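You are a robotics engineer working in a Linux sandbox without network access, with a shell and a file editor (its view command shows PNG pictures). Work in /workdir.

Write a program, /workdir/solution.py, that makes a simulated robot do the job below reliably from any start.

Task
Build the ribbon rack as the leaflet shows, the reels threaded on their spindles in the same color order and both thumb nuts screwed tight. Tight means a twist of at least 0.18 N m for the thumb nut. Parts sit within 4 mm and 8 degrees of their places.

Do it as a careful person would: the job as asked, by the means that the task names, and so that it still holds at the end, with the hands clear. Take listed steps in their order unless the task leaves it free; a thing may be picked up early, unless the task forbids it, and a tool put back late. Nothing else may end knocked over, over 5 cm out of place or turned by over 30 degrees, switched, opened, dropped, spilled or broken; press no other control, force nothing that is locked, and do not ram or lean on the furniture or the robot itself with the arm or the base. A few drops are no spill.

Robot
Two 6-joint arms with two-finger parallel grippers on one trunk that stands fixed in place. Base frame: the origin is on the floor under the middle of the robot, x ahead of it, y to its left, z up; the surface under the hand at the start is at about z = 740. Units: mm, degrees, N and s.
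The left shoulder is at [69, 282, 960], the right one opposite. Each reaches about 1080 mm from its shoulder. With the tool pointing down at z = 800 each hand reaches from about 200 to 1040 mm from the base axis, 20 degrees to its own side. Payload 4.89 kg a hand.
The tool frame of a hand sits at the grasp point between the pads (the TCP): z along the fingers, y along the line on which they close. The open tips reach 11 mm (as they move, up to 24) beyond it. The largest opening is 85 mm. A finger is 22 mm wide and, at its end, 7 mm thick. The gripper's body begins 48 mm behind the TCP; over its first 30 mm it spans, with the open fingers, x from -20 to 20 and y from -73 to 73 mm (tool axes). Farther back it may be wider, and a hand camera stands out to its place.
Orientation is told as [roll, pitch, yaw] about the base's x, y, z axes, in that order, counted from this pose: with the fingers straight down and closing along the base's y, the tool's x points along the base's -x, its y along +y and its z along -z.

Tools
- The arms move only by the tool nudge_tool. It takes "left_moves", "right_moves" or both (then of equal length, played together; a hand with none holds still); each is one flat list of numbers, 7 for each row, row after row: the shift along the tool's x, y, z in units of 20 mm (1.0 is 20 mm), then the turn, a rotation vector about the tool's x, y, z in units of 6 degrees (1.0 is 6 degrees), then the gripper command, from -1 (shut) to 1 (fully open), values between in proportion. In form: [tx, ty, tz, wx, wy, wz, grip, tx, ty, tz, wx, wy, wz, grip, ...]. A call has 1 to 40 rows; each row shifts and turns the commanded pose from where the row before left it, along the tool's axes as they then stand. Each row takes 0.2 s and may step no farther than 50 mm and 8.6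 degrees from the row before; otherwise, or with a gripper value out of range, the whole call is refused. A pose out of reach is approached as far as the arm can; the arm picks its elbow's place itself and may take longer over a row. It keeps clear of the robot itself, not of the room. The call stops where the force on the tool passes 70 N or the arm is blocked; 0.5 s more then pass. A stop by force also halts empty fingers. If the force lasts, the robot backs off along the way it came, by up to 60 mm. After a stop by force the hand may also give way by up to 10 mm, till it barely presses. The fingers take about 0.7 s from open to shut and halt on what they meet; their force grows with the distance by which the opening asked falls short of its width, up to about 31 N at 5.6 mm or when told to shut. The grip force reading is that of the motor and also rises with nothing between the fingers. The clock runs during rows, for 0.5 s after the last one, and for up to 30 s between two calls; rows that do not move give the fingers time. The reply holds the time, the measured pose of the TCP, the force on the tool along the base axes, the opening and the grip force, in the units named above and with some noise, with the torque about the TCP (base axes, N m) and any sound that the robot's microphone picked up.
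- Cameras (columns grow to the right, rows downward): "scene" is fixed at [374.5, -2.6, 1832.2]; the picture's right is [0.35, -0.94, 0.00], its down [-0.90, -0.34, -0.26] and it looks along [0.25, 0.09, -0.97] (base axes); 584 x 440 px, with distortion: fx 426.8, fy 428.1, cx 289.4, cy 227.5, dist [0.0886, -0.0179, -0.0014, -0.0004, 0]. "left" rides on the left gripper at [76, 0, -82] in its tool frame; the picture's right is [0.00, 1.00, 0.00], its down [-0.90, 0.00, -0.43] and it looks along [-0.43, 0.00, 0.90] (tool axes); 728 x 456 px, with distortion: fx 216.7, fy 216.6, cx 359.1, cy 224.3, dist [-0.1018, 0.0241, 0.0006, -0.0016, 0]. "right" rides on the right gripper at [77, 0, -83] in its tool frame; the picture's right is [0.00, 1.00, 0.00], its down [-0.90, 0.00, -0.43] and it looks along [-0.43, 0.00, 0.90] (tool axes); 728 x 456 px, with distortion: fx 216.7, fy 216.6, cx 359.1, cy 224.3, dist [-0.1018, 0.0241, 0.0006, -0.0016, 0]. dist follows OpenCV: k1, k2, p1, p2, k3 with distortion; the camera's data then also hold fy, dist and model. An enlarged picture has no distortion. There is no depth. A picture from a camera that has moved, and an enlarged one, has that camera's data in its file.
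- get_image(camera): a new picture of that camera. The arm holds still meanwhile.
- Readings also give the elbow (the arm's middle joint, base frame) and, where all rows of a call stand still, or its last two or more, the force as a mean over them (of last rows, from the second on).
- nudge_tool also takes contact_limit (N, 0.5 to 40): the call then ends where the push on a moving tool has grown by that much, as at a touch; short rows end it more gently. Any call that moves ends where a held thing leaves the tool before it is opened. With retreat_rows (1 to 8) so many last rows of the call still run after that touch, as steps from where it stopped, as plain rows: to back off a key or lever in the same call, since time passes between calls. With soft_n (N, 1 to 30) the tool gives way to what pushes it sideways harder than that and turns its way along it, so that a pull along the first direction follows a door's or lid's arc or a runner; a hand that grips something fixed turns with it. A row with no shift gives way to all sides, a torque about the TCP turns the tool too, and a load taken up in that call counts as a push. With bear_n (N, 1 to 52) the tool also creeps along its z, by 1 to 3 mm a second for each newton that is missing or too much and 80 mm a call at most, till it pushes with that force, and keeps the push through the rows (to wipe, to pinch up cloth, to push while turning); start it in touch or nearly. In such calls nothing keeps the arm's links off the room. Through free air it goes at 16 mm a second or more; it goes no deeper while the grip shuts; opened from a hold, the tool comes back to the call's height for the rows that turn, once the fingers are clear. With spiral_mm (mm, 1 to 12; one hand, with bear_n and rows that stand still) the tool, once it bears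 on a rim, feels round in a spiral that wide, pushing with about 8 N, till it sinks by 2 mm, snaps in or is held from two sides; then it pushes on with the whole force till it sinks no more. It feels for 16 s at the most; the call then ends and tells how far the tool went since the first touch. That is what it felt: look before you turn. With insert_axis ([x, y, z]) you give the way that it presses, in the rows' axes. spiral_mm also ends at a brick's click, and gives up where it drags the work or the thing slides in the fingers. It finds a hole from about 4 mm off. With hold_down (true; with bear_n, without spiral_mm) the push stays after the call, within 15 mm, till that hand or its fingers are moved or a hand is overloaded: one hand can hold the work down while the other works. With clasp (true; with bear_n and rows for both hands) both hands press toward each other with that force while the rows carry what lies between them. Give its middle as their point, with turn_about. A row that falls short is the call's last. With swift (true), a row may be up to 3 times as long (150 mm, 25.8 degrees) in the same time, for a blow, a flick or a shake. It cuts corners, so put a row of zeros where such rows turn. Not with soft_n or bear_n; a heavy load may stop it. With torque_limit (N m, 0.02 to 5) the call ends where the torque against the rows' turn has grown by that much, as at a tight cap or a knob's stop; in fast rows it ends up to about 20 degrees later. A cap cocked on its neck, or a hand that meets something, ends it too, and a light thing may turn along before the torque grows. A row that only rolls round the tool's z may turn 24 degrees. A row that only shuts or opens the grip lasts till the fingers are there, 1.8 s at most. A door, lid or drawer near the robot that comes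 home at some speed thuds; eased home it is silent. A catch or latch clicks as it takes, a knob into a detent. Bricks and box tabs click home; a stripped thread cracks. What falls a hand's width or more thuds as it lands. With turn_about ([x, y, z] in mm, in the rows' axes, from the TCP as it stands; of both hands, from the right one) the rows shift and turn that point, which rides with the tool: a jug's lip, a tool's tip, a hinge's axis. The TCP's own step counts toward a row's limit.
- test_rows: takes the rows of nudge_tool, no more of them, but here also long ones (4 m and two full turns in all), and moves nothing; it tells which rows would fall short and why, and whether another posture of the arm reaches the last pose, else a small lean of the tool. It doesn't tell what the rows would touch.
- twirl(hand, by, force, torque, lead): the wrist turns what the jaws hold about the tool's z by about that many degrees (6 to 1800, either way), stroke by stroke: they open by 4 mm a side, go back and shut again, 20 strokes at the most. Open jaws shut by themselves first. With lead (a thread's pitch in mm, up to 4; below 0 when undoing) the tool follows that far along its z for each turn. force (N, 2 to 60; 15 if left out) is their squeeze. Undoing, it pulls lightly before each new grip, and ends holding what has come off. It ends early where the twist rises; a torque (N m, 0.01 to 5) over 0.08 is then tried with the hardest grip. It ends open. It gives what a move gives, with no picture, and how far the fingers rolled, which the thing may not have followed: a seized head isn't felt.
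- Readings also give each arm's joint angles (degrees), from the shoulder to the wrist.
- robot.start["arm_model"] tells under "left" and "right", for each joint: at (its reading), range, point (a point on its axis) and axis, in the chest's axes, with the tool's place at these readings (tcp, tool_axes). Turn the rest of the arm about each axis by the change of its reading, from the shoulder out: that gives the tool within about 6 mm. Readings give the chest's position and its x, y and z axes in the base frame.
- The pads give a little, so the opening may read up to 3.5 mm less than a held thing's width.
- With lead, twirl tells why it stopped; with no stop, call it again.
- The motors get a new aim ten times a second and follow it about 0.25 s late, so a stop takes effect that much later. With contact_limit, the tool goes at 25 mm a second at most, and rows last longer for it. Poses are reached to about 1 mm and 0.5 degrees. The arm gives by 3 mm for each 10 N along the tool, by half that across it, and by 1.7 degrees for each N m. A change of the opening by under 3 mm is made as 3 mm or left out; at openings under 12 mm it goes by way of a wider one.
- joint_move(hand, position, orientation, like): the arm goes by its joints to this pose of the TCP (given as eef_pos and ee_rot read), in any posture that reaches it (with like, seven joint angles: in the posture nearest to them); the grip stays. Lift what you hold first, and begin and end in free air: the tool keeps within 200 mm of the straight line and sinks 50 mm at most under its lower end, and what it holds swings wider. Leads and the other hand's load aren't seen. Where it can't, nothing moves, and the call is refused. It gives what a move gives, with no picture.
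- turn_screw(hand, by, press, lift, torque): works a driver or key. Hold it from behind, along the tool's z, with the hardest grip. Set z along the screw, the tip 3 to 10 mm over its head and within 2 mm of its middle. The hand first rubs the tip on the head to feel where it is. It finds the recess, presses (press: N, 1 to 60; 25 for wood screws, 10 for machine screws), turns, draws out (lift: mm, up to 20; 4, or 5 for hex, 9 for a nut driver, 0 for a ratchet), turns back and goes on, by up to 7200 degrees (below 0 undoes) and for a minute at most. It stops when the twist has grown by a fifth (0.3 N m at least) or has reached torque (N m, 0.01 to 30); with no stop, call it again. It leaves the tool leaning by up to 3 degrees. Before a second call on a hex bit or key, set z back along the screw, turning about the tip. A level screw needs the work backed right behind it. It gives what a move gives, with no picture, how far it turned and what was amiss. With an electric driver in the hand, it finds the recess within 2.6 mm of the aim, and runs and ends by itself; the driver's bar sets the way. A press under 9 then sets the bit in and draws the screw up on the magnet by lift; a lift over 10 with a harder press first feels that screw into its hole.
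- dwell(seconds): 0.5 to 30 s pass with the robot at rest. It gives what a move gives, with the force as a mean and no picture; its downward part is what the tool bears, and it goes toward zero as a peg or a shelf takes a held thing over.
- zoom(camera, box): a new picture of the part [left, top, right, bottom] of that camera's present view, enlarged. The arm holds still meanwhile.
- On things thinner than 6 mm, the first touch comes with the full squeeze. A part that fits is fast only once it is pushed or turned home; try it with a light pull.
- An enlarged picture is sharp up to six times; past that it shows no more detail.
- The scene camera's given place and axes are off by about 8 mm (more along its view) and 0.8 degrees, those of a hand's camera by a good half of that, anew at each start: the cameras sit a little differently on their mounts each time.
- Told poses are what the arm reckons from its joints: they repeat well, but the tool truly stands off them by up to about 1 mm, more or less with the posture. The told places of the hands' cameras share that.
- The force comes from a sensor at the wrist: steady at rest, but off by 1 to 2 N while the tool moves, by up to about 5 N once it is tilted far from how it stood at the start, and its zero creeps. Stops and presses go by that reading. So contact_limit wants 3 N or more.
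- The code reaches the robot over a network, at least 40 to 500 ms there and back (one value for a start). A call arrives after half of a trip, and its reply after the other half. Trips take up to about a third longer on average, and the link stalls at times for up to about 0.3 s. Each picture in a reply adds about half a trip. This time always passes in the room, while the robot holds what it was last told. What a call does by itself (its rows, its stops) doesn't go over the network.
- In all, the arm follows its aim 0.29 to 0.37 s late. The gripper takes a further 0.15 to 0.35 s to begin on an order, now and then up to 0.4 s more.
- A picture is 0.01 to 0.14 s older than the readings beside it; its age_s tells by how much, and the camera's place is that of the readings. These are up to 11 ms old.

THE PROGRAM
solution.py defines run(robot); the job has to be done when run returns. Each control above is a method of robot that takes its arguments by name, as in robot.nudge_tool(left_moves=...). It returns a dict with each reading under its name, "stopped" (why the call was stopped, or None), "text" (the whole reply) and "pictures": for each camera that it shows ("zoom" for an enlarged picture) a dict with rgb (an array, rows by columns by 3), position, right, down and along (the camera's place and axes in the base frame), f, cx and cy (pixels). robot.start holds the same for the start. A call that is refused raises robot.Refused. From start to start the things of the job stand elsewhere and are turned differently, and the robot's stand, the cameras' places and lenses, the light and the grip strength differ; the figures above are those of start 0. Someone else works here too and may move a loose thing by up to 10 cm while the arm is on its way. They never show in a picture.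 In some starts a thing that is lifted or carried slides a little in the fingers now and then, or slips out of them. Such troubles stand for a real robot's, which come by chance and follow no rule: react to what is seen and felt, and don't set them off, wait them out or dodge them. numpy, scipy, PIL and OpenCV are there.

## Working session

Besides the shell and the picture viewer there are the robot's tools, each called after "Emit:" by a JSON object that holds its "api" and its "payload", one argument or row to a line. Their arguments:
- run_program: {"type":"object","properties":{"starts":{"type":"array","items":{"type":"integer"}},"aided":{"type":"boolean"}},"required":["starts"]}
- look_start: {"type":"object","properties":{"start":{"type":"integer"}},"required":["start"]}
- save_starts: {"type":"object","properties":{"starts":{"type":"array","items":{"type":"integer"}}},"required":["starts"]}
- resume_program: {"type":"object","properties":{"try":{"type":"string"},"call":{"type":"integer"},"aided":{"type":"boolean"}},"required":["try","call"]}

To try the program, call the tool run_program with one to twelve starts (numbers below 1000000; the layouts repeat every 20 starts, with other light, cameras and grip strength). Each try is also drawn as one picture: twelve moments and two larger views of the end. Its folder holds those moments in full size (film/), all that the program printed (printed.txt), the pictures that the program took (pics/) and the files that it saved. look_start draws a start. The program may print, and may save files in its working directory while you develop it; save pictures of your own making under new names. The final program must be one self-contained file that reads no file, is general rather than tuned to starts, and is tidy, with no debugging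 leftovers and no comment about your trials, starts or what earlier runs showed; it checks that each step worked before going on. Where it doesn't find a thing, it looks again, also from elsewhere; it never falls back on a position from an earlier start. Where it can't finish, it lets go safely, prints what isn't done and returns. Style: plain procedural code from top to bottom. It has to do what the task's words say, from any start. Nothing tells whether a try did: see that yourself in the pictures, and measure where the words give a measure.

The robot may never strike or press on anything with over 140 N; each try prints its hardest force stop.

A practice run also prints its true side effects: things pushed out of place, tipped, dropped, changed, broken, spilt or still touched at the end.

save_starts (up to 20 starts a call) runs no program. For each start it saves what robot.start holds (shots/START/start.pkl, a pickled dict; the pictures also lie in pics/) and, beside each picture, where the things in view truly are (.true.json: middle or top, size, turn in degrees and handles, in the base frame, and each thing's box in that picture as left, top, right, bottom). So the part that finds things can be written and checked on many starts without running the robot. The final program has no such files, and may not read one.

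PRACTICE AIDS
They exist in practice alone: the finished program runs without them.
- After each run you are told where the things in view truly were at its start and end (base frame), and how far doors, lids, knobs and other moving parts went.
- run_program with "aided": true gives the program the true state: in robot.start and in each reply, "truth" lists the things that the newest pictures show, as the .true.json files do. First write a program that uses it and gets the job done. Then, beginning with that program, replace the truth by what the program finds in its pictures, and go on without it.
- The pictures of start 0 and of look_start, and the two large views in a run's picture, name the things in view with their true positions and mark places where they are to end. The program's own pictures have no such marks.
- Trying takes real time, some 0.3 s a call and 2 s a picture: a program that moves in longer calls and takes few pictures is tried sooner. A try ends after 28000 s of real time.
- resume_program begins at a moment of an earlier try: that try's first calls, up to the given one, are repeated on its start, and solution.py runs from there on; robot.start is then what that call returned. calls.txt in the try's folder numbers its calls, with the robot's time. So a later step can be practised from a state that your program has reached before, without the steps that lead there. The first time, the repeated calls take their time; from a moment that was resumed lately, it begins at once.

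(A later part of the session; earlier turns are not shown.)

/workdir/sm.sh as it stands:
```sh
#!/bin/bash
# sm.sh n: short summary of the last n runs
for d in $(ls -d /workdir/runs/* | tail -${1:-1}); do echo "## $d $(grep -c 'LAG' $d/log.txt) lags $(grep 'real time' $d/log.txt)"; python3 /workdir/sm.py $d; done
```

Emit:
{"api": "run_program", "payload": {
  "starts": [302,322,305,307,319,303,311,314,316,328,330,333],
  "aided": true
}}

```text
start 302: the program ran to its end; ended at 1698 s after 628 calls; force stops 0; side effects: none; picture: runs/047_start302/film.png
truly, at the start (base frame, mm): rack base middle [735.0, -50.0, 759.0], turned -90.0 degrees; slotted side middle [775.0, 105.0, 793.0], turned -90.0 degrees; keeper strip middle [637.0, 147.0, 756.0], turned 2.0 degrees; slotted side middle [775.0, 165.0, 793.0], turned -90.0 degrees; keeper strip middle [628.0, 351.0, 756.0], turned -153.0 degrees; spindle middle [765.0, 286.0, 765.0], turned 90.0 degrees; ribbon reel middle [864.0, -315.0, 759.0], turned -178.0 degrees; ribbon reel middle [586.0, -187.0, 759.0], turned -32.0 degrees; ribbon reel middle [628.0, -286.0, 759.0], turned 51.0 degrees; ribbon reel middle [800.0, -230.0, 759.0], turned -90.0 degrees; spindle middle [765.0, 336.0, 765.0], turned 90.0 degrees; ribbon reel middle [571.0, -395.0, 759.0], turned 42.0 degrees; ribbon reel middle [781.0, -377.0, 759.0], turned -47.0 degrees; ribbon reel middle [715.0, -204.0, 759.0], turned -80.0 degrees; ribbon reel middle [735.0, -492.0, 757.0], turned 12.0 degrees; guide hoop middle [585.0, 135.0, 774.0], turned -90.0 degrees
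truly, at the end (base frame, mm): rack base middle [731.0, -47.0, 759.0], turned -91.0 degrees; slotted side middle [747.0, 21.0, 797.0], turned -91.0 degrees; keeper strip middle [747.0, 21.0, 825.0], turned 89.0 degrees; slotted side middle [743.0, -117.0, 797.0], turned -91.0 degrees; keeper strip middle [743.0, -117.0, 825.0], turned -91.0 degrees; spindle middle [781.0, -48.0, 805.0], turned 178.0 degrees; ribbon reel middle [711.0, -1.0, 803.0], turned 178.0 degrees; ribbon reel middle [710.0, -23.0, 803.0], turned 178.0 degrees; ribbon reel middle [708.0, -73.0, 803.0], turned 178.0 degrees; ribbon reel middle [708.0, -95.0, 803.0], turned -2.0 degrees; spindle middle [709.0, -48.0, 805.0], turned 178.0 degrees; ribbon reel middle [783.0, -1.0, 803.0], turned -2.0 degrees; ribbon reel middle [781.0, -23.0, 803.0], turned 178.0 degrees; ribbon reel middle [780.0, -73.0, 803.0], turned -2.0 degrees; ribbon reel middle [779.0, -95.0, 803.0], turned -2.0 degrees; guide hoop middle [660.0, -45.0, 778.0], turned -91.0 degrees
The ribbon rack is built.

start 322: the program ran to its end; ended at 2312 s after 804 calls; force stops 0; side effects: none; picture: runs/047_start322/film.png
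truly, at the start (base frame, mm): rack base middle [735.0, -50.0, 759.0], turned -90.0 degrees; slotted side middle [775.0, 105.0, 793.0], turned -90.0 degrees; keeper strip middle [637.0, 147.0, 756.0], turned 2.0 degrees; slotted side middle [775.0, 165.0, 793.0], turned -90.0 degrees; keeper strip middle [628.0, 351.0, 756.0], turned -153.0 degrees; spindle middle [765.0, 286.0, 765.0], turned 90.0 degrees; ribbon reel middle [864.0, -315.0, 759.0], turned -178.0 degrees; ribbon reel middle [586.0, -187.0, 759.0], turned -32.0 degrees; ribbon reel middle [628.0, -286.0, 759.0], turned 52.0 degrees; ribbon reel middle [800.0, -230.0, 759.0], turned -90.0 degrees; spindle middle [765.0, 336.0, 765.0], turned 90.0 degrees; ribbon reel middle [571.0, -395.0, 759.0], turned 42.0 degrees; ribbon reel middle [781.0, -377.0, 759.0], turned -46.0 degrees; ribbon reel middle [715.0, -204.0, 759.0], turned -80.0 degrees; ribbon reel middle [735.0, -492.0, 757.0], turned 12.0 degrees; guide hoop middle [585.0, 135.0, 774.0], turned -90.0 degrees
truly, at the end (base frame, mm): rack base middle [735.0, -49.0, 759.0], turned -90.0 degrees; slotted side middle [749.0, 20.0, 797.0], turned -89.0 degrees; keeper strip middle [748.0, -117.0, 825.0], turned -90.0 degrees; slotted side middle [748.0, -118.0, 797.0], turned -89.0 degrees; keeper strip middle [748.0, 20.0, 825.0], turned -89.0 degrees; spindle middle [784.0, -48.0, 805.0], turned 180.0 degrees; ribbon reel middle [712.0, 0.0, 803.0], turned -180.0 degrees; ribbon reel middle [712.0, -22.0, 803.0], turned -180.0 degrees; ribbon reel middle [712.0, -72.0, 803.0], turned -180.0 degrees; ribbon reel middle [712.0, -94.0, 803.0], turned 0.0 degrees; spindle middle [712.0, -47.0, 805.0], turned -180.0 degrees; ribbon reel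 middle [784.0, -1.0, 803.0], turned 0.0 degrees; ribbon reel middle [784.0, -23.0, 803.0], turned 180.0 degrees; ribbon reel middle [784.0, -73.0, 803.0], turned 0.0 degrees; ribbon reel middle [784.0, -95.0, 803.0], turned 0.0 degrees; guide hoop middle [662.0, -50.0, 778.0], turned -90.0 degrees
The ribbon rack is built.

start 305: the program ran to its end; ended at 1447 s after 530 calls; force stops 0; side effects: none; picture: runs/047_start305/film.png
truly, at the start (base frame, mm): rack base middle [735.0, -50.0, 759.0], turned -90.0 degrees; slotted side middle [775.0, 105.0, 793.0], turned -90.0 degrees; keeper strip middle [536.0, 90.0, 756.0], turned -11.0 degrees; slotted side middle [775.0, 165.0, 793.0], turned -90.0 degrees; keeper strip middle [560.0, 310.0, 752.0], turned -76.0 degrees; spindle middle [765.0, 286.0, 765.0], turned 90.0 degrees; ribbon reel middle [795.0, -333.0, 759.0], turned -105.0 degrees; ribbon reel middle [626.0, -194.0, 759.0], turned -101.0 degrees; ribbon reel middle [596.0, -435.0, 759.0], turned -69.0 degrees; ribbon reel middle [810.0, -198.0, 759.0], turned -103.0 degrees; spindle middle [765.0, 336.0, 765.0], turned 90.0 degrees; ribbon reel middle [542.0, -199.0, 759.0], turned 79.0 degrees; ribbon reel middle [798.0, -460.0, 759.0], turned -138.0 degrees; ribbon reel middle [723.0, -190.0, 759.0], turned -93.0 degrees; ribbon reel middle [714.0, -313.0, 759.0], turned -173.0 degrees; guide hoop middle [585.0, 135.0, 774.0], turned -90.0 degrees
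truly, at the end (base frame, mm): rack base middle [735.0, -50.0, 759.0], turned -90.0 degrees; slotted side middle [749.0, 19.0, 797.0], turned -90.0 degrees; keeper strip middle [749.0, -119.0, 825.0], turned -90.0 degrees; slotted side middle [749.0, -119.0, 797.0], turned -90.0 degrees; keeper strip middle [748.0, 19.0, 825.0], turned -90.0 degrees; spindle middle [784.0, -49.0, 805.0], turned -180.0 degrees; ribbon reel middle [713.0, -1.0, 803.0], turned -179.0 degrees; ribbon reel middle [713.0, -23.0, 803.0], turned -179.0 degrees; ribbon reel middle [714.0, -73.0, 803.0], turned 0.0 degrees; ribbon reel middle [714.0, -96.0, 803.0], turned 0.0 degrees; spindle middle [714.0, -48.0, 805.0], turned -180.0 degrees; ribbon reel middle [784.0, -2.0, 803.0], turned 0.0 degrees; ribbon reel middle [784.0, -24.0, 803.0], turned -180.0 degrees; ribbon reel middle [785.0, -74.0, 803.0], turned 0.0 degrees; ribbon reel middle [785.0, -96.0, 803.0], turned 0.0 degrees; guide hoop middle [663.0, -50.0, 778.0], turned -90.0 degrees
The ribbon rack is built.

start 307: the program ran to its end; ended at 1082 s after 422 calls; force stops 0; side effects: none; picture: runs/047_start307/film.png
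truly, at the start (base frame, mm): rack base middle [735.0, -50.0, 759.0], turned -90.0 degrees; slotted side middle [775.0, 105.0, 793.0], turned -90.0 degrees; keeper strip middle [567.0, 347.0, 756.0], turned 161.0 degrees; slotted side middle [775.0, 165.0, 793.0], turned -90.0 degrees; keeper strip middle [647.0, 228.0, 756.0], turned 170.0 degrees; spindle middle [765.0, 286.0, 765.0], turned 90.0 degrees; ribbon reel middle [844.0, -325.0, 759.0], turned -81.0 degrees; ribbon reel middle [565.0, -235.0, 759.0], turned 123.0 degrees; ribbon reel middle [654.0, -381.0, 759.0], turned -90.0 degrees; ribbon reel middle [800.0, -230.0, 759.0], turned -90.0 degrees; spindle middle [765.0, 336.0, 765.0], turned 90.0 degrees; ribbon reel middle [565.0, -372.0, 759.0], turned -136.0 degrees; ribbon reel middle [787.0, -440.0, 759.0], turned -24.0 degrees; ribbon reel middle [700.0, -230.0, 759.0], turned -90.0 degrees; ribbon reel middle [730.0, -334.0, 759.0], turned -95.0 degrees; guide hoop middle [585.0, 135.0, 774.0], turned -90.0 degrees
truly, at the end (base frame, mm): rack base middle [735.0, -50.0, 759.0], turned -90.0 degrees; slotted side middle [775.0, 105.0, 793.0], turned -90.0 degrees; keeper strip middle [567.0, 347.0, 756.0], turned 161.0 degrees; slotted side middle [775.0, 165.0, 793.0], turned -90.0 degrees; keeper strip middle [647.0, 228.0, 756.0], turned 170.0 degrees; spindle middle [765.0, 286.0, 765.0], turned 90.0 degrees; ribbon reel middle [844.0, -325.0, 759.0], turned -81.0 degrees; ribbon reel middle [565.0, -235.0, 759.0], turned 123.0 degrees; ribbon reel middle [654.0, -381.0, 759.0], turned -90.0 degrees; ribbon reel middle [800.0, -230.0, 759.0], turned -90.0 degrees; spindle middle [765.0, 336.0, 765.0], turned 90.0 degrees; ribbon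 reel middle [565.0, -372.0, 759.0], turned -136.0 degrees; ribbon reel middle [787.0, -440.0, 759.0], turned -24.0 degrees; ribbon reel middle [700.0, -230.0, 759.0], turned -90.0 degrees; ribbon reel middle [730.0, -334.0, 759.0], turned -95.0 degrees; guide hoop middle [585.0, 135.0, 774.0], turned -90.0 degrees
Stopped, as the left camera did not see the base well. Not done: finding the kit, the right side, the left side, the back spindle, the front spindle, the right keeper strip, the left keeper strip, the right thumb nut, the left thumb nut, the guide hoop.

start 319: the program ran to its end; ended at 1629 s after 638 calls; force stops 0; side effects: none; picture: runs/047_start319/film.png
truly, at the start (base frame, mm): rack base middle [585.0, -50.0, 759.0], turned -90.0 degrees; slotted side middle [625.0, 105.0, 793.0], turned -90.0 degrees; keeper strip middle [479.0, 389.0, 752.0], turned -9.0 degrees; slotted side middle [625.0, 165.0, 793.0], turned -90.0 degrees; keeper strip middle [511.0, 201.0, 756.0], turned 162.0 degrees; spindle middle [615.0, 286.0, 765.0], turned 90.0 degrees; ribbon reel middle [850.0, -272.0, 751.0], turned 35.0 degrees; ribbon reel middle [456.0, -254.0, 759.0], turned 120.0 degrees; ribbon reel middle [542.0, -448.0, 759.0], turned 127.0 degrees; ribbon reel middle [646.0, -218.0, 759.0], turned 12.0 degrees; spindle middle [615.0, 336.0, 765.0], turned 90.0 degrees; ribbon reel middle [395.0, -360.0, 759.0], turned 57.0 degrees; ribbon reel middle [653.0, -446.0, 759.0], turned 155.0 degrees; ribbon reel middle [408.0, -114.0, 759.0], turned -137.0 degrees; ribbon reel middle [575.0, -324.0, 759.0], turned -20.0 degrees; guide hoop middle [435.0, 135.0, 774.0], turned -90.0 degrees
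truly, at the end (base frame, mm): rack base middle [584.0, -46.0, 759.0], turned -88.0 degrees; slotted side middle [596.0, 23.0, 797.0], turned -88.0 degrees; keeper strip middle [596.0, 23.0, 825.0], turned -88.0 degrees; slotted side middle [599.0, -115.0, 797.0], turned -88.0 degrees; keeper strip middle [598.0, -115.0, 825.0], turned 92.0 degrees; spindle middle [634.0, -47.0, 805.0], turned -179.0 degrees; ribbon reel middle [560.0, 2.0, 803.0], turned 2.0 degrees; ribbon reel middle [561.0, -20.0, 803.0], turned 2.0 degrees; ribbon reel middle [563.0, -70.0, 803.0], turned -178.0 degrees; ribbon reel middle [563.0, -92.0, 803.0], turned -178.0 degrees; spindle middle [562.0, -45.0, 805.0], turned -178.0 degrees; ribbon reel middle [632.0, 5.0, 803.0], turned 1.0 degrees; ribbon reel middle [633.0, -21.0, 803.0], turned -179.0 degrees; ribbon reel middle [634.0, -72.0, 803.0], turned -179.0 degrees; ribbon reel middle [635.0, -94.0, 803.0], turned 1.0 degrees; guide hoop middle [511.0, -48.0, 778.0], turned -89.0 degrees
The ribbon rack is built.

start 303: the program ran to its end; ended at 1503 s after 566 calls; force stops 0; side effects: none; picture: runs/047_start303/film.png
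truly, at the start (base frame, mm): rack base middle [785.0, -100.0, 759.0], turned -90.0 degrees; slotted side middle [825.0, 55.0, 793.0], turned -90.0 degrees; keeper strip middle [563.0, 238.0, 748.0], turned 8.0 degrees; slotted side middle [825.0, 115.0, 793.0], turned -90.0 degrees; keeper strip middle [720.0, 94.0, 756.0], turned -154.0 degrees; spindle middle [815.0, 236.0, 765.0], turned 90.0 degrees; ribbon reel middle [973.0, -362.0, 751.0], turned -146.0 degrees; ribbon reel middle [616.0, -70.0, 759.0], turned -24.0 degrees; ribbon reel middle [749.0, -371.0, 759.0], turned 31.0 degrees; ribbon reel middle [871.0, -251.0, 759.0], turned 104.0 degrees; spindle middle [815.0, 286.0, 765.0], turned 90.0 degrees; ribbon reel middle [574.0, -407.0, 757.0], turned -71.0 degrees; ribbon reel middle [670.0, -523.0, 759.0], turned 122.0 degrees; ribbon reel middle [746.0, -244.0, 759.0], turned 12.0 degrees; ribbon reel middle [799.0, -539.0, 757.0], turned 101.0 degrees; guide hoop middle [635.0, 85.0, 774.0], turned -90.0 degrees
truly, at the end (base frame, mm): rack base middle [785.0, -100.0, 759.0], turned -90.0 degrees; slotted side middle [799.0, -169.0, 797.0], turned -90.0 degrees; keeper strip middle [798.0, -30.0, 825.0], turned -89.0 degrees; slotted side middle [798.0, -31.0, 797.0], turned -89.0 degrees; keeper strip middle [799.0, -169.0, 825.0], turned 90.0 degrees; spindle middle [834.0, -97.0, 805.0], turned -180.0 degrees; ribbon reel middle [762.0, -51.0, 803.0], turned -180.0 degrees; ribbon reel middle [762.0, -73.0, 803.0], turned -180.0 degrees; ribbon reel middle [762.0, -123.0, 803.0], turned -180.0 degrees; ribbon reel middle [763.0, -145.0, 803.0], turned -180.0 degrees; spindle middle [762.0, -98.0, 805.0], turned -180.0 degrees; ribbon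 reel middle [833.0, -50.0, 803.0], turned -180.0 degrees; ribbon reel middle [833.0, -72.0, 803.0], turned 0.0 degrees; ribbon reel middle [833.0, -122.0, 803.0], turned -180.0 degrees; ribbon reel middle [834.0, -145.0, 803.0], turned -180.0 degrees; guide hoop middle [712.0, -100.0, 778.0], turned -89.0 degrees
The ribbon rack is built.

start 311: the program ran to its end; ended at 1393 s after 637 calls; force stops 0; side effects: none; picture: runs/047_start311/film.png
truly, at the start (base frame, mm): rack base middle [735.0, 0.0, 759.0], turned -90.0 degrees; slotted side middle [775.0, 155.0, 793.0], turned -90.0 degrees; keeper strip middle [575.0, 345.0, 756.0], turned 0.0 degrees; slotted side middle [775.0, 215.0, 793.0], turned -90.0 degrees; keeper strip middle [630.0, 345.0, 756.0], turned 0.0 degrees; spindle middle [765.0, 336.0, 765.0], turned 90.0 degrees; ribbon reel middle [896.0, -260.0, 751.0], turned -59.0 degrees; ribbon reel middle [553.0, -192.0, 759.0], turned 167.0 degrees; ribbon reel middle [597.0, -369.0, 759.0], turned 15.0 degrees; ribbon reel middle [786.0, -264.0, 759.0], turned -162.0 degrees; spindle middle [765.0, 386.0, 765.0], turned 90.0 degrees; ribbon reel middle [590.0, -65.0, 759.0], turned -156.0 degrees; ribbon reel middle [664.0, -283.0, 759.0], turned 30.0 degrees; ribbon reel middle [723.0, -165.0, 759.0], turned -5.0 degrees; ribbon reel middle [698.0, -395.0, 759.0], turned -34.0 degrees; guide hoop middle [585.0, 185.0, 774.0], turned -90.0 degrees
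truly, at the end (base frame, mm): rack base middle [735.0, 3.0, 759.0], turned -90.0 degrees; slotted side middle [749.0, -66.0, 797.0], turned -90.0 degrees; keeper strip middle [748.0, 71.0, 825.0], turned -91.0 degrees; slotted side middle [749.0, 72.0, 797.0], turned -90.0 degrees; keeper strip middle [749.0, -66.0, 825.0], turned -90.0 degrees; spindle middle [713.0, 3.0, 805.0], turned -180.0 degrees; ribbon reel middle [713.0, 51.0, 803.0], turned 180.0 degrees; ribbon reel middle [713.0, 28.0, 803.0], turned 0.0 degrees; ribbon reel middle [713.0, -22.0, 803.0], turned 179.0 degrees; ribbon reel middle [713.0, -45.0, 803.0], turned -1.0 degrees; spindle middle [786.0, 3.0, 805.0], turned -180.0 degrees; ribbon reel middle [785.0, 50.0, 803.0], turned -180.0 degrees; ribbon reel middle [786.0, 28.0, 803.0], turned 0.0 degrees; ribbon reel middle [786.0, -22.0, 803.0], turned 0.0 degrees; ribbon reel middle [786.0, -44.0, 803.0], turned 0.0 degrees; guide hoop middle [585.0, 185.0, 774.0], turned -90.0 degrees
Stopped, as the right nut is not tight. Not done: the right thumb nut, the left thumb nut, the guide hoop.

start 314: the program ran to its end; ended at 1323 s after 529 calls; force stops 0; side effects: none; picture: runs/047_start314/film.png
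truly, at the start (base frame, mm): rack base middle [685.0, -50.0, 759.0], turned -90.0 degrees; slotted side middle [725.0, 105.0, 793.0], turned -90.0 degrees; keeper strip middle [497.0, 292.0, 756.0], turned -177.0 degrees; slotted side middle [725.0, 165.0, 793.0], turned -90.0 degrees; keeper strip middle [588.0, 214.0, 756.0], turned -16.0 degrees; spindle middle [715.0, 286.0, 765.0], turned 90.0 degrees; ribbon reel middle [723.0, -319.0, 759.0], turned 139.0 degrees; ribbon reel middle [620.0, -311.0, 759.0], turned 61.0 degrees; ribbon reel middle [663.0, -472.0, 759.0], turned -4.0 degrees; ribbon reel middle [750.0, -230.0, 759.0], turned -90.0 degrees; spindle middle [715.0, 336.0, 765.0], turned 90.0 degrees; ribbon reel middle [532.0, -364.0, 759.0], turned -76.0 degrees; ribbon reel middle [777.0, -434.0, 759.0], turned -176.0 degrees; ribbon reel middle [481.0, 22.0, 758.0], turned 49.0 degrees; ribbon reel middle [608.0, -401.0, 759.0], turned -180.0 degrees; guide hoop middle [535.0, 135.0, 774.0], turned -90.0 degrees
truly, at the end (base frame, mm): rack base middle [686.0, -50.0, 759.0], turned -90.0 degrees; slotted side middle [698.0, -119.0, 797.0], turned -90.0 degrees; keeper strip middle [700.0, 19.0, 825.0], turned -89.0 degrees; slotted side middle [700.0, 19.0, 797.0], turned -90.0 degrees; keeper strip middle [699.0, -119.0, 825.0], turned -90.0 degrees; spindle middle [735.0, -50.0, 805.0], turned 179.0 degrees; ribbon reel middle [663.0, -2.0, 803.0], turned 0.0 degrees; ribbon reel middle [663.0, -24.0, 803.0], turned 0.0 degrees; ribbon reel middle [662.0, -74.0, 803.0], turned 179.0 degrees; ribbon reel middle [662.0, -97.0, 803.0], turned -1.0 degrees; spindle middle [663.0, -49.0, 805.0], turned 179.0 degrees; ribbon reel middle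 [735.0, -3.0, 803.0], turned 179.0 degrees; ribbon reel middle [736.0, -25.0, 803.0], turned 179.0 degrees; ribbon reel middle [734.0, -75.0, 803.0], turned 179.0 degrees; ribbon reel middle [735.0, -97.0, 803.0], turned -1.0 degrees; guide hoop middle [613.0, -49.0, 778.0], turned -90.0 degrees
The ribbon rack is built.

start 316: the program ran to its end; ended at 1523 s after 567 calls; force stops 0; side effects: none; picture: runs/047_start316/film.png
truly, at the start (base frame, mm): rack base middle [635.0, 0.0, 759.0], turned -90.0 degrees; slotted side middle [675.0, 155.0, 793.0], turned -90.0 degrees; keeper strip middle [449.0, 349.0, 756.0], turned -160.0 degrees; slotted side middle [675.0, 215.0, 793.0], turned -90.0 degrees; keeper strip middle [520.0, 317.0, 756.0], turned -177.0 degrees; spindle middle [665.0, 336.0, 765.0], turned 90.0 degrees; ribbon reel middle [784.0, -285.0, 756.0], turned -5.0 degrees; ribbon reel middle [471.0, -191.0, 759.0], turned 154.0 degrees; ribbon reel middle [644.0, -420.0, 759.0], turned -44.0 degrees; ribbon reel middle [700.0, -180.0, 759.0], turned -90.0 degrees; spindle middle [665.0, 386.0, 765.0], turned 90.0 degrees; ribbon reel middle [600.0, -276.0, 759.0], turned 117.0 degrees; ribbon reel middle [755.0, -409.0, 759.0], turned -79.0 degrees; ribbon reel middle [492.0, -108.0, 759.0], turned -99.0 degrees; ribbon reel middle [528.0, -364.0, 759.0], turned 95.0 degrees; guide hoop middle [485.0, 185.0, 774.0], turned -90.0 degrees
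truly, at the end (base frame, mm): rack base middle [635.0, 0.0, 759.0], turned -90.0 degrees; slotted side middle [648.0, 69.0, 797.0], turned -90.0 degrees; keeper strip middle [648.0, 69.0, 825.0], turned -90.0 degrees; slotted side middle [649.0, -69.0, 797.0], turned -90.0 degrees; keeper strip middle [648.0, -68.0, 825.0], turned 90.0 degrees; spindle middle [685.0, 1.0, 805.0], turned -180.0 degrees; ribbon reel middle [612.0, 48.0, 803.0], turned 180.0 degrees; ribbon reel middle [612.0, 26.0, 803.0], turned 0.0 degrees; ribbon reel middle [612.0, -24.0, 803.0], turned 0.0 degrees; ribbon reel middle [612.0, -47.0, 803.0], turned 0.0 degrees; spindle middle [612.0, 1.0, 805.0], turned 180.0 degrees; ribbon reel middle [685.0, 49.0, 803.0], turned 0.0 degrees; ribbon reel middle [684.0, 27.0, 803.0], turned -180.0 degrees; ribbon reel middle [685.0, -24.0, 803.0], turned 0.0 degrees; ribbon reel middle [684.0, -46.0, 803.0], turned -180.0 degrees; guide hoop middle [562.0, 0.0, 778.0], turned -90.0 degrees
The ribbon rack is built.

start 328: the program ran to its end; ended at 1392 s after 542 calls; force stops 0; side effects: none; picture: runs/047_start328/film.png
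truly, at the start (base frame, mm): rack base middle [735.0, 0.0, 759.0], turned -90.0 degrees; slotted side middle [775.0, 155.0, 793.0], turned -90.0 degrees; keeper strip middle [533.0, 249.0, 752.0], turned -160.0 degrees; slotted side middle [775.0, 215.0, 793.0], turned -90.0 degrees; keeper strip middle [566.0, 422.0, 752.0], turned -44.0 degrees; spindle middle [765.0, 336.0, 765.0], turned 90.0 degrees; ribbon reel middle [808.0, -265.0, 759.0], turned -63.0 degrees; ribbon reel middle [542.0, -230.0, 759.0], turned 123.0 degrees; ribbon reel middle [632.0, -406.0, 759.0], turned 15.0 degrees; ribbon reel middle [800.0, -180.0, 759.0], turned -90.0 degrees; spindle middle [765.0, 386.0, 765.0], turned 90.0 degrees; ribbon reel middle [567.0, -39.0, 759.0], turned -148.0 degrees; ribbon reel middle [807.0, -437.0, 757.0], turned -150.0 degrees; ribbon reel middle [700.0, -180.0, 759.0], turned -90.0 degrees; ribbon reel middle [688.0, -260.0, 759.0], turned 2.0 degrees; guide hoop middle [585.0, 185.0, 774.0], turned -90.0 degrees
truly, at the end (base frame, mm): rack base middle [729.0, -2.0, 759.0], turned -90.0 degrees; slotted side middle [742.0, -71.0, 797.0], turned -90.0 degrees; keeper strip middle [742.0, 68.0, 825.0], turned -89.0 degrees; slotted side middle [742.0, 67.0, 797.0], turned -90.0 degrees; keeper strip middle [742.0, -70.0, 825.0], turned -90.0 degrees; spindle middle [778.0, -2.0, 805.0], turned 180.0 degrees; ribbon reel middle [706.0, 45.0, 803.0], turned 180.0 degrees; ribbon reel middle [706.0, 22.0, 803.0], turned 0.0 degrees; ribbon reel middle [705.0, -28.0, 803.0], turned 180.0 degrees; ribbon reel middle [705.0, -50.0, 803.0], turned 0.0 degrees; spindle middle [706.0, -3.0, 805.0], turned 180.0 degrees; ribbon reel middle [777.0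, 45.0, 803.0], turned 180.0 degrees; ribbon reel middle [778.0, 23.0, 803.0], turned 0.0 degrees; ribbon reel middle [777.0, -28.0, 803.0], turned 0.0 degrees; ribbon reel middle [778.0, -50.0, 803.0], turned 180.0 degrees; guide hoop middle [657.0, -1.0, 778.0], turned -90.0 degrees
The ribbon rack is built.

start 330: the program ran to its end; ended at 1267 s after 518 calls; force stops 0; side effects: none; picture: runs/047_start330/film.png
truly, at the start (base frame, mm): rack base middle [685.0, 0.0, 759.0], turned -90.0 degrees; slotted side middle [725.0, 155.0, 793.0], turned -90.0 degrees; keeper strip middle [489.0, 404.0, 752.0], turned 35.0 degrees; slotted side middle [725.0, 215.0, 793.0], turned -90.0 degrees; keeper strip middle [590.0, 216.0, 756.0], turned 179.0 degrees; spindle middle [715.0, 336.0, 765.0], turned 90.0 degrees; ribbon reel middle [770.0, -274.0, 759.0], turned -63.0 degrees; ribbon reel middle [536.0, -137.0, 759.0], turned -19.0 degrees; ribbon reel middle [533.0, -351.0, 759.0], turned 10.0 degrees; ribbon reel middle [750.0, -180.0, 759.0], turned -90.0 degrees; spindle middle [715.0, 386.0, 765.0], turned 90.0 degrees; ribbon reel middle [515.0, -252.0, 759.0], turned 174.0 degrees; ribbon reel middle [778.0, -427.0, 759.0], turned -128.0 degrees; ribbon reel middle [650.0, -180.0, 759.0], turned -90.0 degrees; ribbon reel middle [640.0, -382.0, 759.0], turned 118.0 degrees; guide hoop middle [535.0, 185.0, 774.0], turned -90.0 degrees
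truly, at the end (base frame, mm): rack base middle [685.0, 0.0, 759.0], turned -90.0 degrees; slotted side middle [699.0, -69.0, 797.0], turned -90.0 degrees; keeper strip middle [698.0, 69.0, 825.0], turned 90.0 degrees; slotted side middle [698.0, 69.0, 797.0], turned -90.0 degrees; keeper strip middle [699.0, -70.0, 825.0], turned -90.0 degrees; spindle middle [734.0, -2.0, 805.0], turned -180.0 degrees; ribbon reel middle [663.0, 47.0, 803.0], turned 180.0 degrees; ribbon reel middle [662.0, 25.0, 803.0], turned 180.0 degrees; ribbon reel middle [662.0, -25.0, 803.0], turned 180.0 degrees; ribbon reel middle [662.0, -48.0, 803.0], turned 0.0 degrees; spindle middle [662.0, 0.0, 805.0], turned 180.0 degrees; ribbon reel middle [735.0, 45.0, 803.0], turned 0.0 degrees; ribbon reel middle [734.0, 23.0, 803.0], turned -180.0 degrees; ribbon reel middle [734.0, -27.0, 803.0], turned 0.0 degrees; ribbon reel middle [734.0, -49.0, 803.0], turned -180.0 degrees; guide hoop middle [613.0, 1.0, 778.0], turned -90.0 degrees
The ribbon rack is built.

start 333: the program ran to its end; ended at 1426 s after 541 calls; force stops 0; side effects: none; picture: runs/047_start333/film.png
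truly, at the start (base frame, mm): rack base middle [735.0, 50.0, 759.0], turned -90.0 degrees; slotted side middle [775.0, 205.0, 793.0], turned -90.0 degrees; keeper strip middle [542.0, 288.0, 756.0], turned -175.0 degrees; slotted side middle [775.0, 265.0, 793.0], turned -90.0 degrees; keeper strip middle [535.0, 478.0, 752.0], turned 9.0 degrees; spindle middle [765.0, 386.0, 765.0], turned 90.0 degrees; ribbon reel middle [881.0, -231.0, 756.0], turned 106.0 degrees; ribbon reel middle [710.0, -352.0, 759.0], turned -19.0 degrees; ribbon reel middle [694.0, -231.0, 759.0], turned -33.0 degrees; ribbon reel middle [785.0, -151.0, 759.0], turned 87.0 degrees; spindle middle [765.0, 436.0, 765.0], turned 90.0 degrees; ribbon reel middle [524.0, -126.0, 757.0], turned -93.0 degrees; ribbon reel middle [816.0, -350.0, 759.0], turned -79.0 degrees; ribbon reel middle [681.0, -125.0, 759.0], turned 33.0 degrees; ribbon reel middle [582.0, -322.0, 759.0], turned -34.0 degrees; guide hoop middle [585.0, 235.0, 774.0], turned -90.0 degrees
truly, at the end (base frame, mm): rack base middle [735.0, 50.0, 759.0], turned -90.0 degrees; slotted side middle [749.0, 119.0, 797.0], turned -90.0 degrees; keeper strip middle [749.0, 119.0, 825.0], turned -89.0 degrees; slotted side middle [748.0, -19.0, 797.0], turned -90.0 degrees; keeper strip middle [748.0, -19.0, 825.0], turned -90.0 degrees; spindle middle [784.0, 52.0, 805.0], turned 179.0 degrees; ribbon reel middle [713.0, 99.0, 803.0], turned 0.0 degrees; ribbon reel middle [713.0, 77.0, 803.0], turned -180.0 degrees; ribbon reel middle [712.0, 27.0, 803.0], turned -1.0 degrees; ribbon reel middle [712.0, 5.0, 803.0], turned 179.0 degrees; spindle middle [712.0, 52.0, 805.0], turned 179.0 degrees; ribbon reel middle [784.0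, 99.0, 803.0], turned 179.0 degrees; ribbon reel middle [785.0, 77.0, 803.0], turned 179.0 degrees; ribbon reel middle [784.0, 27.0, 803.0], turned 179.0 degrees; guide hoop middle [663.0, 50.0, 778.0], turned -90.0 degrees; thumb nut middle [749.0, 119.0, 840.0], turned 138.0 degrees
The ribbon rack is built.
```

```bash
cd /workdir; ./sm.sh 12 | cut -c1-900; echo; head -60 runs/047_start307/log.txt | cut -c1-220; ls runs/047_start307/pics | head -40
```

```text
## /workdir/runs/047_start302 17 lags [628 1698s] real time 1625.0463638305664
0:are  | 40:side 53:held(side 0.57 TE1.1) h0.96  | 66:side h15.4 sp15.2 96:base0.73  | 96:spindle h-1.28  | 233:spindle h0.0  | 369:keeper h-0.17  | 398:keeper h0.34  | 428:nut h0.68 tw920 tw900 tw103T  | 468:nut S*15 508:None(nut@972,366,761) 513:None(nut@964,366,780) S 520:None(nut@755,4,840) 526:None(nut@746,-87,846) 532:None(nut@757,72,831) 537:None(nut@964,366,778) 542:None(nut@964,366,780) 556:put_down 556:lay_flat h3.79 sp3.6 tw920 tw900 tw103T  | 593:hoop h-1.32
## /workdir/runs/047_start303 17 lags [566 1503s] real time 1506.579592704773
0:are  | 43:side h0.27  | 69:side h0.49  | 95:spindle h0.68  | 226:spindle h0.11  | 361:keeper h-0.13  | 394:keeper 424:hand_over h1.32  | 442:nut h1.4 tw920 tw900 tw88T  | 482:nut h3.94 sp3.6 tw920 tw900 tw106T  | 521:hoop <<531 the hoop right hand>> h0.55
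## /workdir/runs/047_start305 14 lags [530 1446s] real time 1475.6251773834229
0:are  | 40:side h0.26  | 64:side h0.39  | 89:spindle h0.04  | 227:spindle 253:held(spindle 0.53 TE0.3) h-0.31  | 357:keeper h0.69  | 396:keeper h0.06  | 427:nut h0.46 tw920 tw900 tw109T  | 464:nut h-0.01 tw920 tw900 tw104T  | 500:hoop h0.81
## /workdir/runs/047_start307 14 lags [422 1082s] real time 1004.1061260700226
0:are <<35 the left camera did not see the base well>> <<72 the left camera did not see the base well>> <<112 the left camera did not see the base well>> <<149 the left camera did not see the base well>> <<188 the left camera did not see the base well>> <<227 the left camera did not see the base well>> <<264 the left camera did not see the base well>> <<304 the left camera did not see the base well>> <<341 the left camera did not see the base well>> <<382 the left camera did not see the base well>> <<419 the left camera did not see the base well>>
## /workdir/runs/047_start311 16 lags [637 1393s] real time 1273.9757671356201
0:are  | 40:side h16.12 sp15.5  | 68:side h0.6  | 93:spindle 158:held(spindle 0.89 TE2.4) <<166 the reel is no longer where it was>> 174:None(reel/pink@724,-165,770) h-0.02  | 245:spindle h-0.07  | 376:keeper h-0.05  | 406:keeper h0.16  | 432:nut h-0.63 tw920 tw900 tw0[ the jaws are shut, and hold nothing] <<474 the right nut is not tight>> tw0[ the grip shut on nothing] <<490 the right nut is not tight>> tw0[ the jaws are shut, and hold nothing] <<506 the right nut is not tight>> tw0[ the jaws are shut, and hold nothing] <<522 the right nut is not tight>> tw0[ the jaws are shut, and hold nothing] <<538 the right nut is not tight>> tw0[ the jaws are shut, and hold nothing] <<554 the right nut is not tight>> tw0[ the grip shut on nothing] <<570 the right nut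 is not tight>> tw0[ the jaws are shut, and hold nothing] <<586 the right nut is not tight>> tw0[ the grip shut on nothing] <<602 the
## /workdir/runs/047_start314 16 lags [529 1323s] real time 1402.6680414676666
0:are  | 40:side h0.68  | 68:side h0.89  | 93:spindle 119:held(spindle 0.39 TE0.6) 182:held(spindle 0.64 TE1.8) 198:held(spindle 0.58 TE1.9) 208:held(spindle 0.64 TE2.3) h-1.02  | 225:spindle 332:held(spindle 0.61 TE1.7) h0.49  | 359:keeper h0.3  | 391:keeper h-0.69  | 420:nut h0.32 tw920 tw900 tw106T  | 457:nut h0.72 tw920 tw900 tw87T  | 495:hoop 518:held(hoop 0.96 TE2.5) 520:held(hoop 1.0 TE2.5) h17.86 sp16.9
## /workdir/runs/047_start316 11 lags [567 1523s] real time 1502.2902336120605
0:are  | 40:side h16.74 sp16.3  | 64:side h0.64  | 87:spindle h-0.47  | 218:spindle <<235 the reel is no longer where it was>> 242:None(reel/orange@470,-191,770) 257:held(spindle 0.53 TE1.4) <<277 the fingers met something on the way to the reel>> h-0.28  | 376:keeper h-1.09  | 404:keeper h-0.72  | 434:nut h0.14 tw920 tw900 tw131T  | 472:nut h0.84 tw920 tw900 tw101T  | 510:hoop h-0.68 539:base0.81 539:room-0.7 <<545 the hoop does not sit in its place>> h-0.16
## /workdir/runs/047_start319 24 lags [638 1629s] real time 1650.2284517288208
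0:are  | 40:side h0.31  | 66:side h16.27 sp15.5 100:base0.77  | 100:spindle 228:held(spindle 0.87 TE2.8) 230:held(spindle 0.86 TE3.6) h1.35  | 238:spindle 367:held(spindle 0.85 TE2.6) h0.63  | 375:keeper h0.03  | 406:keeper 427:held(keeper 0.9 TE2.7) h0.7  | 438:nut h0.77 tw920 tw900 tw102T  | 476:nut S*15 515:None(nut@819,368,762) 524:None(nut@816,366,782) 529:None(nut@815,366,782) S 536:None(nut@824,45,752) 541:ex(nut@647,- 0.8 []) 541:room-10.6 <<543 the right hand did not get there: it presses on something>> 554:None(nut@831,85,751) 569:put_down 569:lay_flat h-0.1 tw920 tw900 tw102T  | 605:hoop h0.36
## /workdir/runs/047_start322 24 lags [804 2312s] real time 2237.216017484665
0:are  | 40:side h16.18 sp15.7  | 69:side h0.67  | 96:spindle 199:held(spindle 0.61 TE1.3) h0.32  | 226:spindle 306:held(spindle 0.54 TE1.0) 309:held(spindle 0.54 TE1.1) 318:held(spindle 0.61 TE1.1) 337:held(spindle 0.57 TE1.0) 347:held(spindle 0.61 TE1.1) h-0.61  | 364:keeper h0.51  | 396:keeper h0.01  | 425:nut <<434 the fingers met something on the way to the nut>> <<445 the fingers met something on the way to the nut>> <<458 the fingers missed the nut>> h0.13 tw920 tw900 tw104T  | 499:nut S*15 539:None(nut@972,367,763) S 546:None(nut@965,366,780) 551:None(nut@701,38,839) 557:None(nut@760,-130,827) 563:None(nut@696,-48,841) 569:None(nut@790,-127,840) 574:None(nut@772,-50,841) 580:None(nut@725,-46,779) 585:None(nut@772,64,833) 591:None(nut@754,-86,845) 596:None(nut@972,-238,756) <<596 no nut was found>> 603:None(nut@965,366,781) 608:None(nut@965,366,780) 613:None(nut@761,72,832) 619:No
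## /workdir/runs/047_start328 18 lags [542 1392s] real time 1419.470772266388
0:are  | 43:side h15.4 sp15.3  | 71:side h16.61 sp16.1  | 97:spindle h1.22  | 232:spindle h0.27  | 366:keeper h-0.24  | 392:keeper h-0.44  | 420:nut h0.1 tw920 tw900 tw102T  | 461:nut 471:None(nut@618,-152,784) h4.02 sp4.0 tw920 tw900 tw79T  | 511:hoop h0.53
## /workdir/runs/047_start330 11 lags [518 1267s] real time 1431.6941616535187
0:are  | 40:side h0.58  | 65:side h1.33  | 90:spindle h-0.2  | 220:spindle h-1.4  | 356:keeper h-0.15  | 384:keeper h-0.44  | 412:nut h0.34 tw920 tw900 tw106T  | 451:nut h0.0 tw920 tw900 tw82T  | 488:hoop h0.02
## /workdir/runs/047_start333 18 lags [541 1426s] real time 1438.1121077537537
0:are  | 40:side h17.15 sp16.7  | 70:side h0.13  | 101:spindle h0.09  | 232:spindle h0.04  | 371:keeper h-0.02  | 403:keeper h-0.68  | 431:nut h0.01 tw920 tw900 tw132T  | 470:nut h0.46 tw920 tw900 tw132T  | 507:hoop h-0.51

[0 0s] === step 0 prepare ()
[13 27s] calibrate right [  2.78  -0.02 -10.92  -0.19   0.56  -0.35] [734.39 -49.77 769.85   0.     0.     0.13]
[16 32s] survey right (-90, 0) 
[18 42s] survey right (-90, -200) 
[20 51s] survey right (-90, -400) 
[22 60s] survey right (110, -310) 
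[35 95s] SETBACK the left camera did not see the base well
[50 127s] calibrate right [  3.31  -0.17 -10.56  -0.16   0.46  -0.32] [734.22 -49.68 769.49   0.     0.     0.06]
[53 132s] survey right (-90, 0) 
[55 141s] survey right (-90, -200) 
[57 150s] survey right (-90, -400) 
[59 158s] survey right (110, -310) 
[72 192s] SETBACK the left camera did not see the base well
[80 213s] LAG right 2.5 [748.41  15.2  905.02 -13.95  16.63  79.13] [746.6   13.8  904.   -13.78  16.62  79.02]
[87 226s] LAG right 2.6 [732.   -63.14 924.9  -10.47 -12.48 -79.51] [730.2  -64.9  924.2  -10.63 -12.34 -79.54]
[88 228s] LAG right 2.5 [732.   -63.14 924.9  -10.47 -12.48 -79.51] [730.3  -64.9  924.3  -10.63 -12.34 -79.54]
[90 230s] calibrate right [  2.84  -0.24 -10.64  -0.17   0.51  -0.18] [734.32 -49.63 769.62   0.     0.    -0.05]
[93 235s] survey right (-90, 0) 
[95 243s] survey right (-90, -200) 
[97 253s] survey right (-90, -400) 
[99 261s] survey right (110, -310) 
[112 295s] SETBACK the left camera did not see the base well
[127 326s] calibrate right [  3.16  -0.76 -10.73  -0.3    0.45  -0.14] [734.39 -49.52 769.73   0.     0.    -0.1 ]
[130 331s] survey right (-90, 0) 
[132 340s] survey right (-90, -200) 
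[134 348s] survey right (-90, -400) 
[136 357s] survey right (110, -310) 
[149 391s] SETBACK the left camera did not see the base well
[164 423s] calibrate right [  2.56   0.11 -10.47  -0.13   0.61  -0.33] [734.49 -49.7  769.47   0.     0.     0.12]
[167 428s] survey right (-90, 0) 
[169 436s] survey right (-90, -200) 
[171 445s] survey right (-90, -400) 
[173 454s] survey right (110, -310) 
[174 463s] LAG right 3.8 [ 430.   -390.    987.47    0.     -0.      0.  ] [ 431.3 -393.6  987.2   -0.1    0.1    0.3]
[175 465s] LAG right 4.0 [ 430.   -390.    987.47    0.     -0.      0.  ] [ 431.5 -393.7  987.3   -0.1    0.1    0.3]
[188 490s] SETBACK the left camera did not see the base well
[191 499s] LAG left 3.0 [430.   390.   987.47   0.    -0.     0.  ] [427.2 390.  988.4   0.1   0.    0.3]
[192 500s] LAG left 2.8 [430.   390.   987.47   0.    -0.     0.  ] [427.4 390.  988.4   0.1   0.    0.4]
[205 525s] calibrate right [  3.07  -0.16 -10.38  -0.16   0.46  -0.17] [734.53 -49.73 769.53   0.     0.    -0.07]
[208 530s] survey right (-90, 0) 
[210 539s] survey right (-90, -200) 
[212 547s] survey right (-90, -400) 
[214 555s] survey right (110, -310) 
[227 588s] SETBACK the left camera did not see the base well
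[242 620s] calibrate right [  3.04  -0.22 -10.76  -0.19   0.54  -0.39] [734.31 -49.64 769.74   0.     0.     0.14]
[245 625s] survey right (-90, 0) 
[247 632s] survey right (-90, -200) 
[249 641s] survey right (-90, -400) 
[251 649s] survey right (110, -310) 
[264 682s] SETBACK the left camera did not see the base well
[268 694s] LAG right 2.5 [ 785.39  -68.99 1009.98    0.      8.      0.  ] [ 784.    -68.8  1007.9    -0.21    8.2     0.11]
[273 704s] LAG right 3.0 [748.34  15.19 905.27 -13.95  16.63  79.13] [746.1   15.2  903.3  -14.11  16.79  79.21]
[274 705s] LAG right 2.9 [748.34  15.19 905.27 -13.95  16.63  79.13] [746.1   15.2  903.4  -14.11  16.79  79.21]
[282 718s] calibrate right [  2.74  -0.42 -10.57  -0.22   0.59  -0.39] [734.43 -49.71 769.57   0.     0.     0.18]
[285 723s] survey right (-90, 0) 
[287 732s] survey right (-90, -200) 
[289 740s] survey right (-90, -400) 
[291 749s] survey right (110, -310) 
[304 782s] SETBACK the left camera did not see the base well
[319 814s] calibrate right [  3.14  -0.4  -10.74  -0.21   0.34   0.28] [734.49 -49.63 769.77   0.     0.    -0.54]
000_left.json
000_left.png
000_right.json
000_right.png
000_scene.json
000_scene.png
004_zoom.json
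004_zoom.png
006_zoom.json
006_zoom.png
009_zoom.json
009_zoom.png
011_zoom.json
011_zoom.png
014_zoom.json
014_zoom.png
016_zoom.json
016_zoom.png
017_right.json
017_right.png
020_right.json
020_right.png
023_right.json
023_right.png
026_right.json
026_right.png
029_right.json
029_right.png
033_zoom.json
033_zoom.png
036_zoom.json
036_zoom.png
038_zoom.json
038_zoom.png
041_zoom.json
041_zoom.png
043_zoom.json
043_zoom.png
046_zoom.json
046_zoom.png
```

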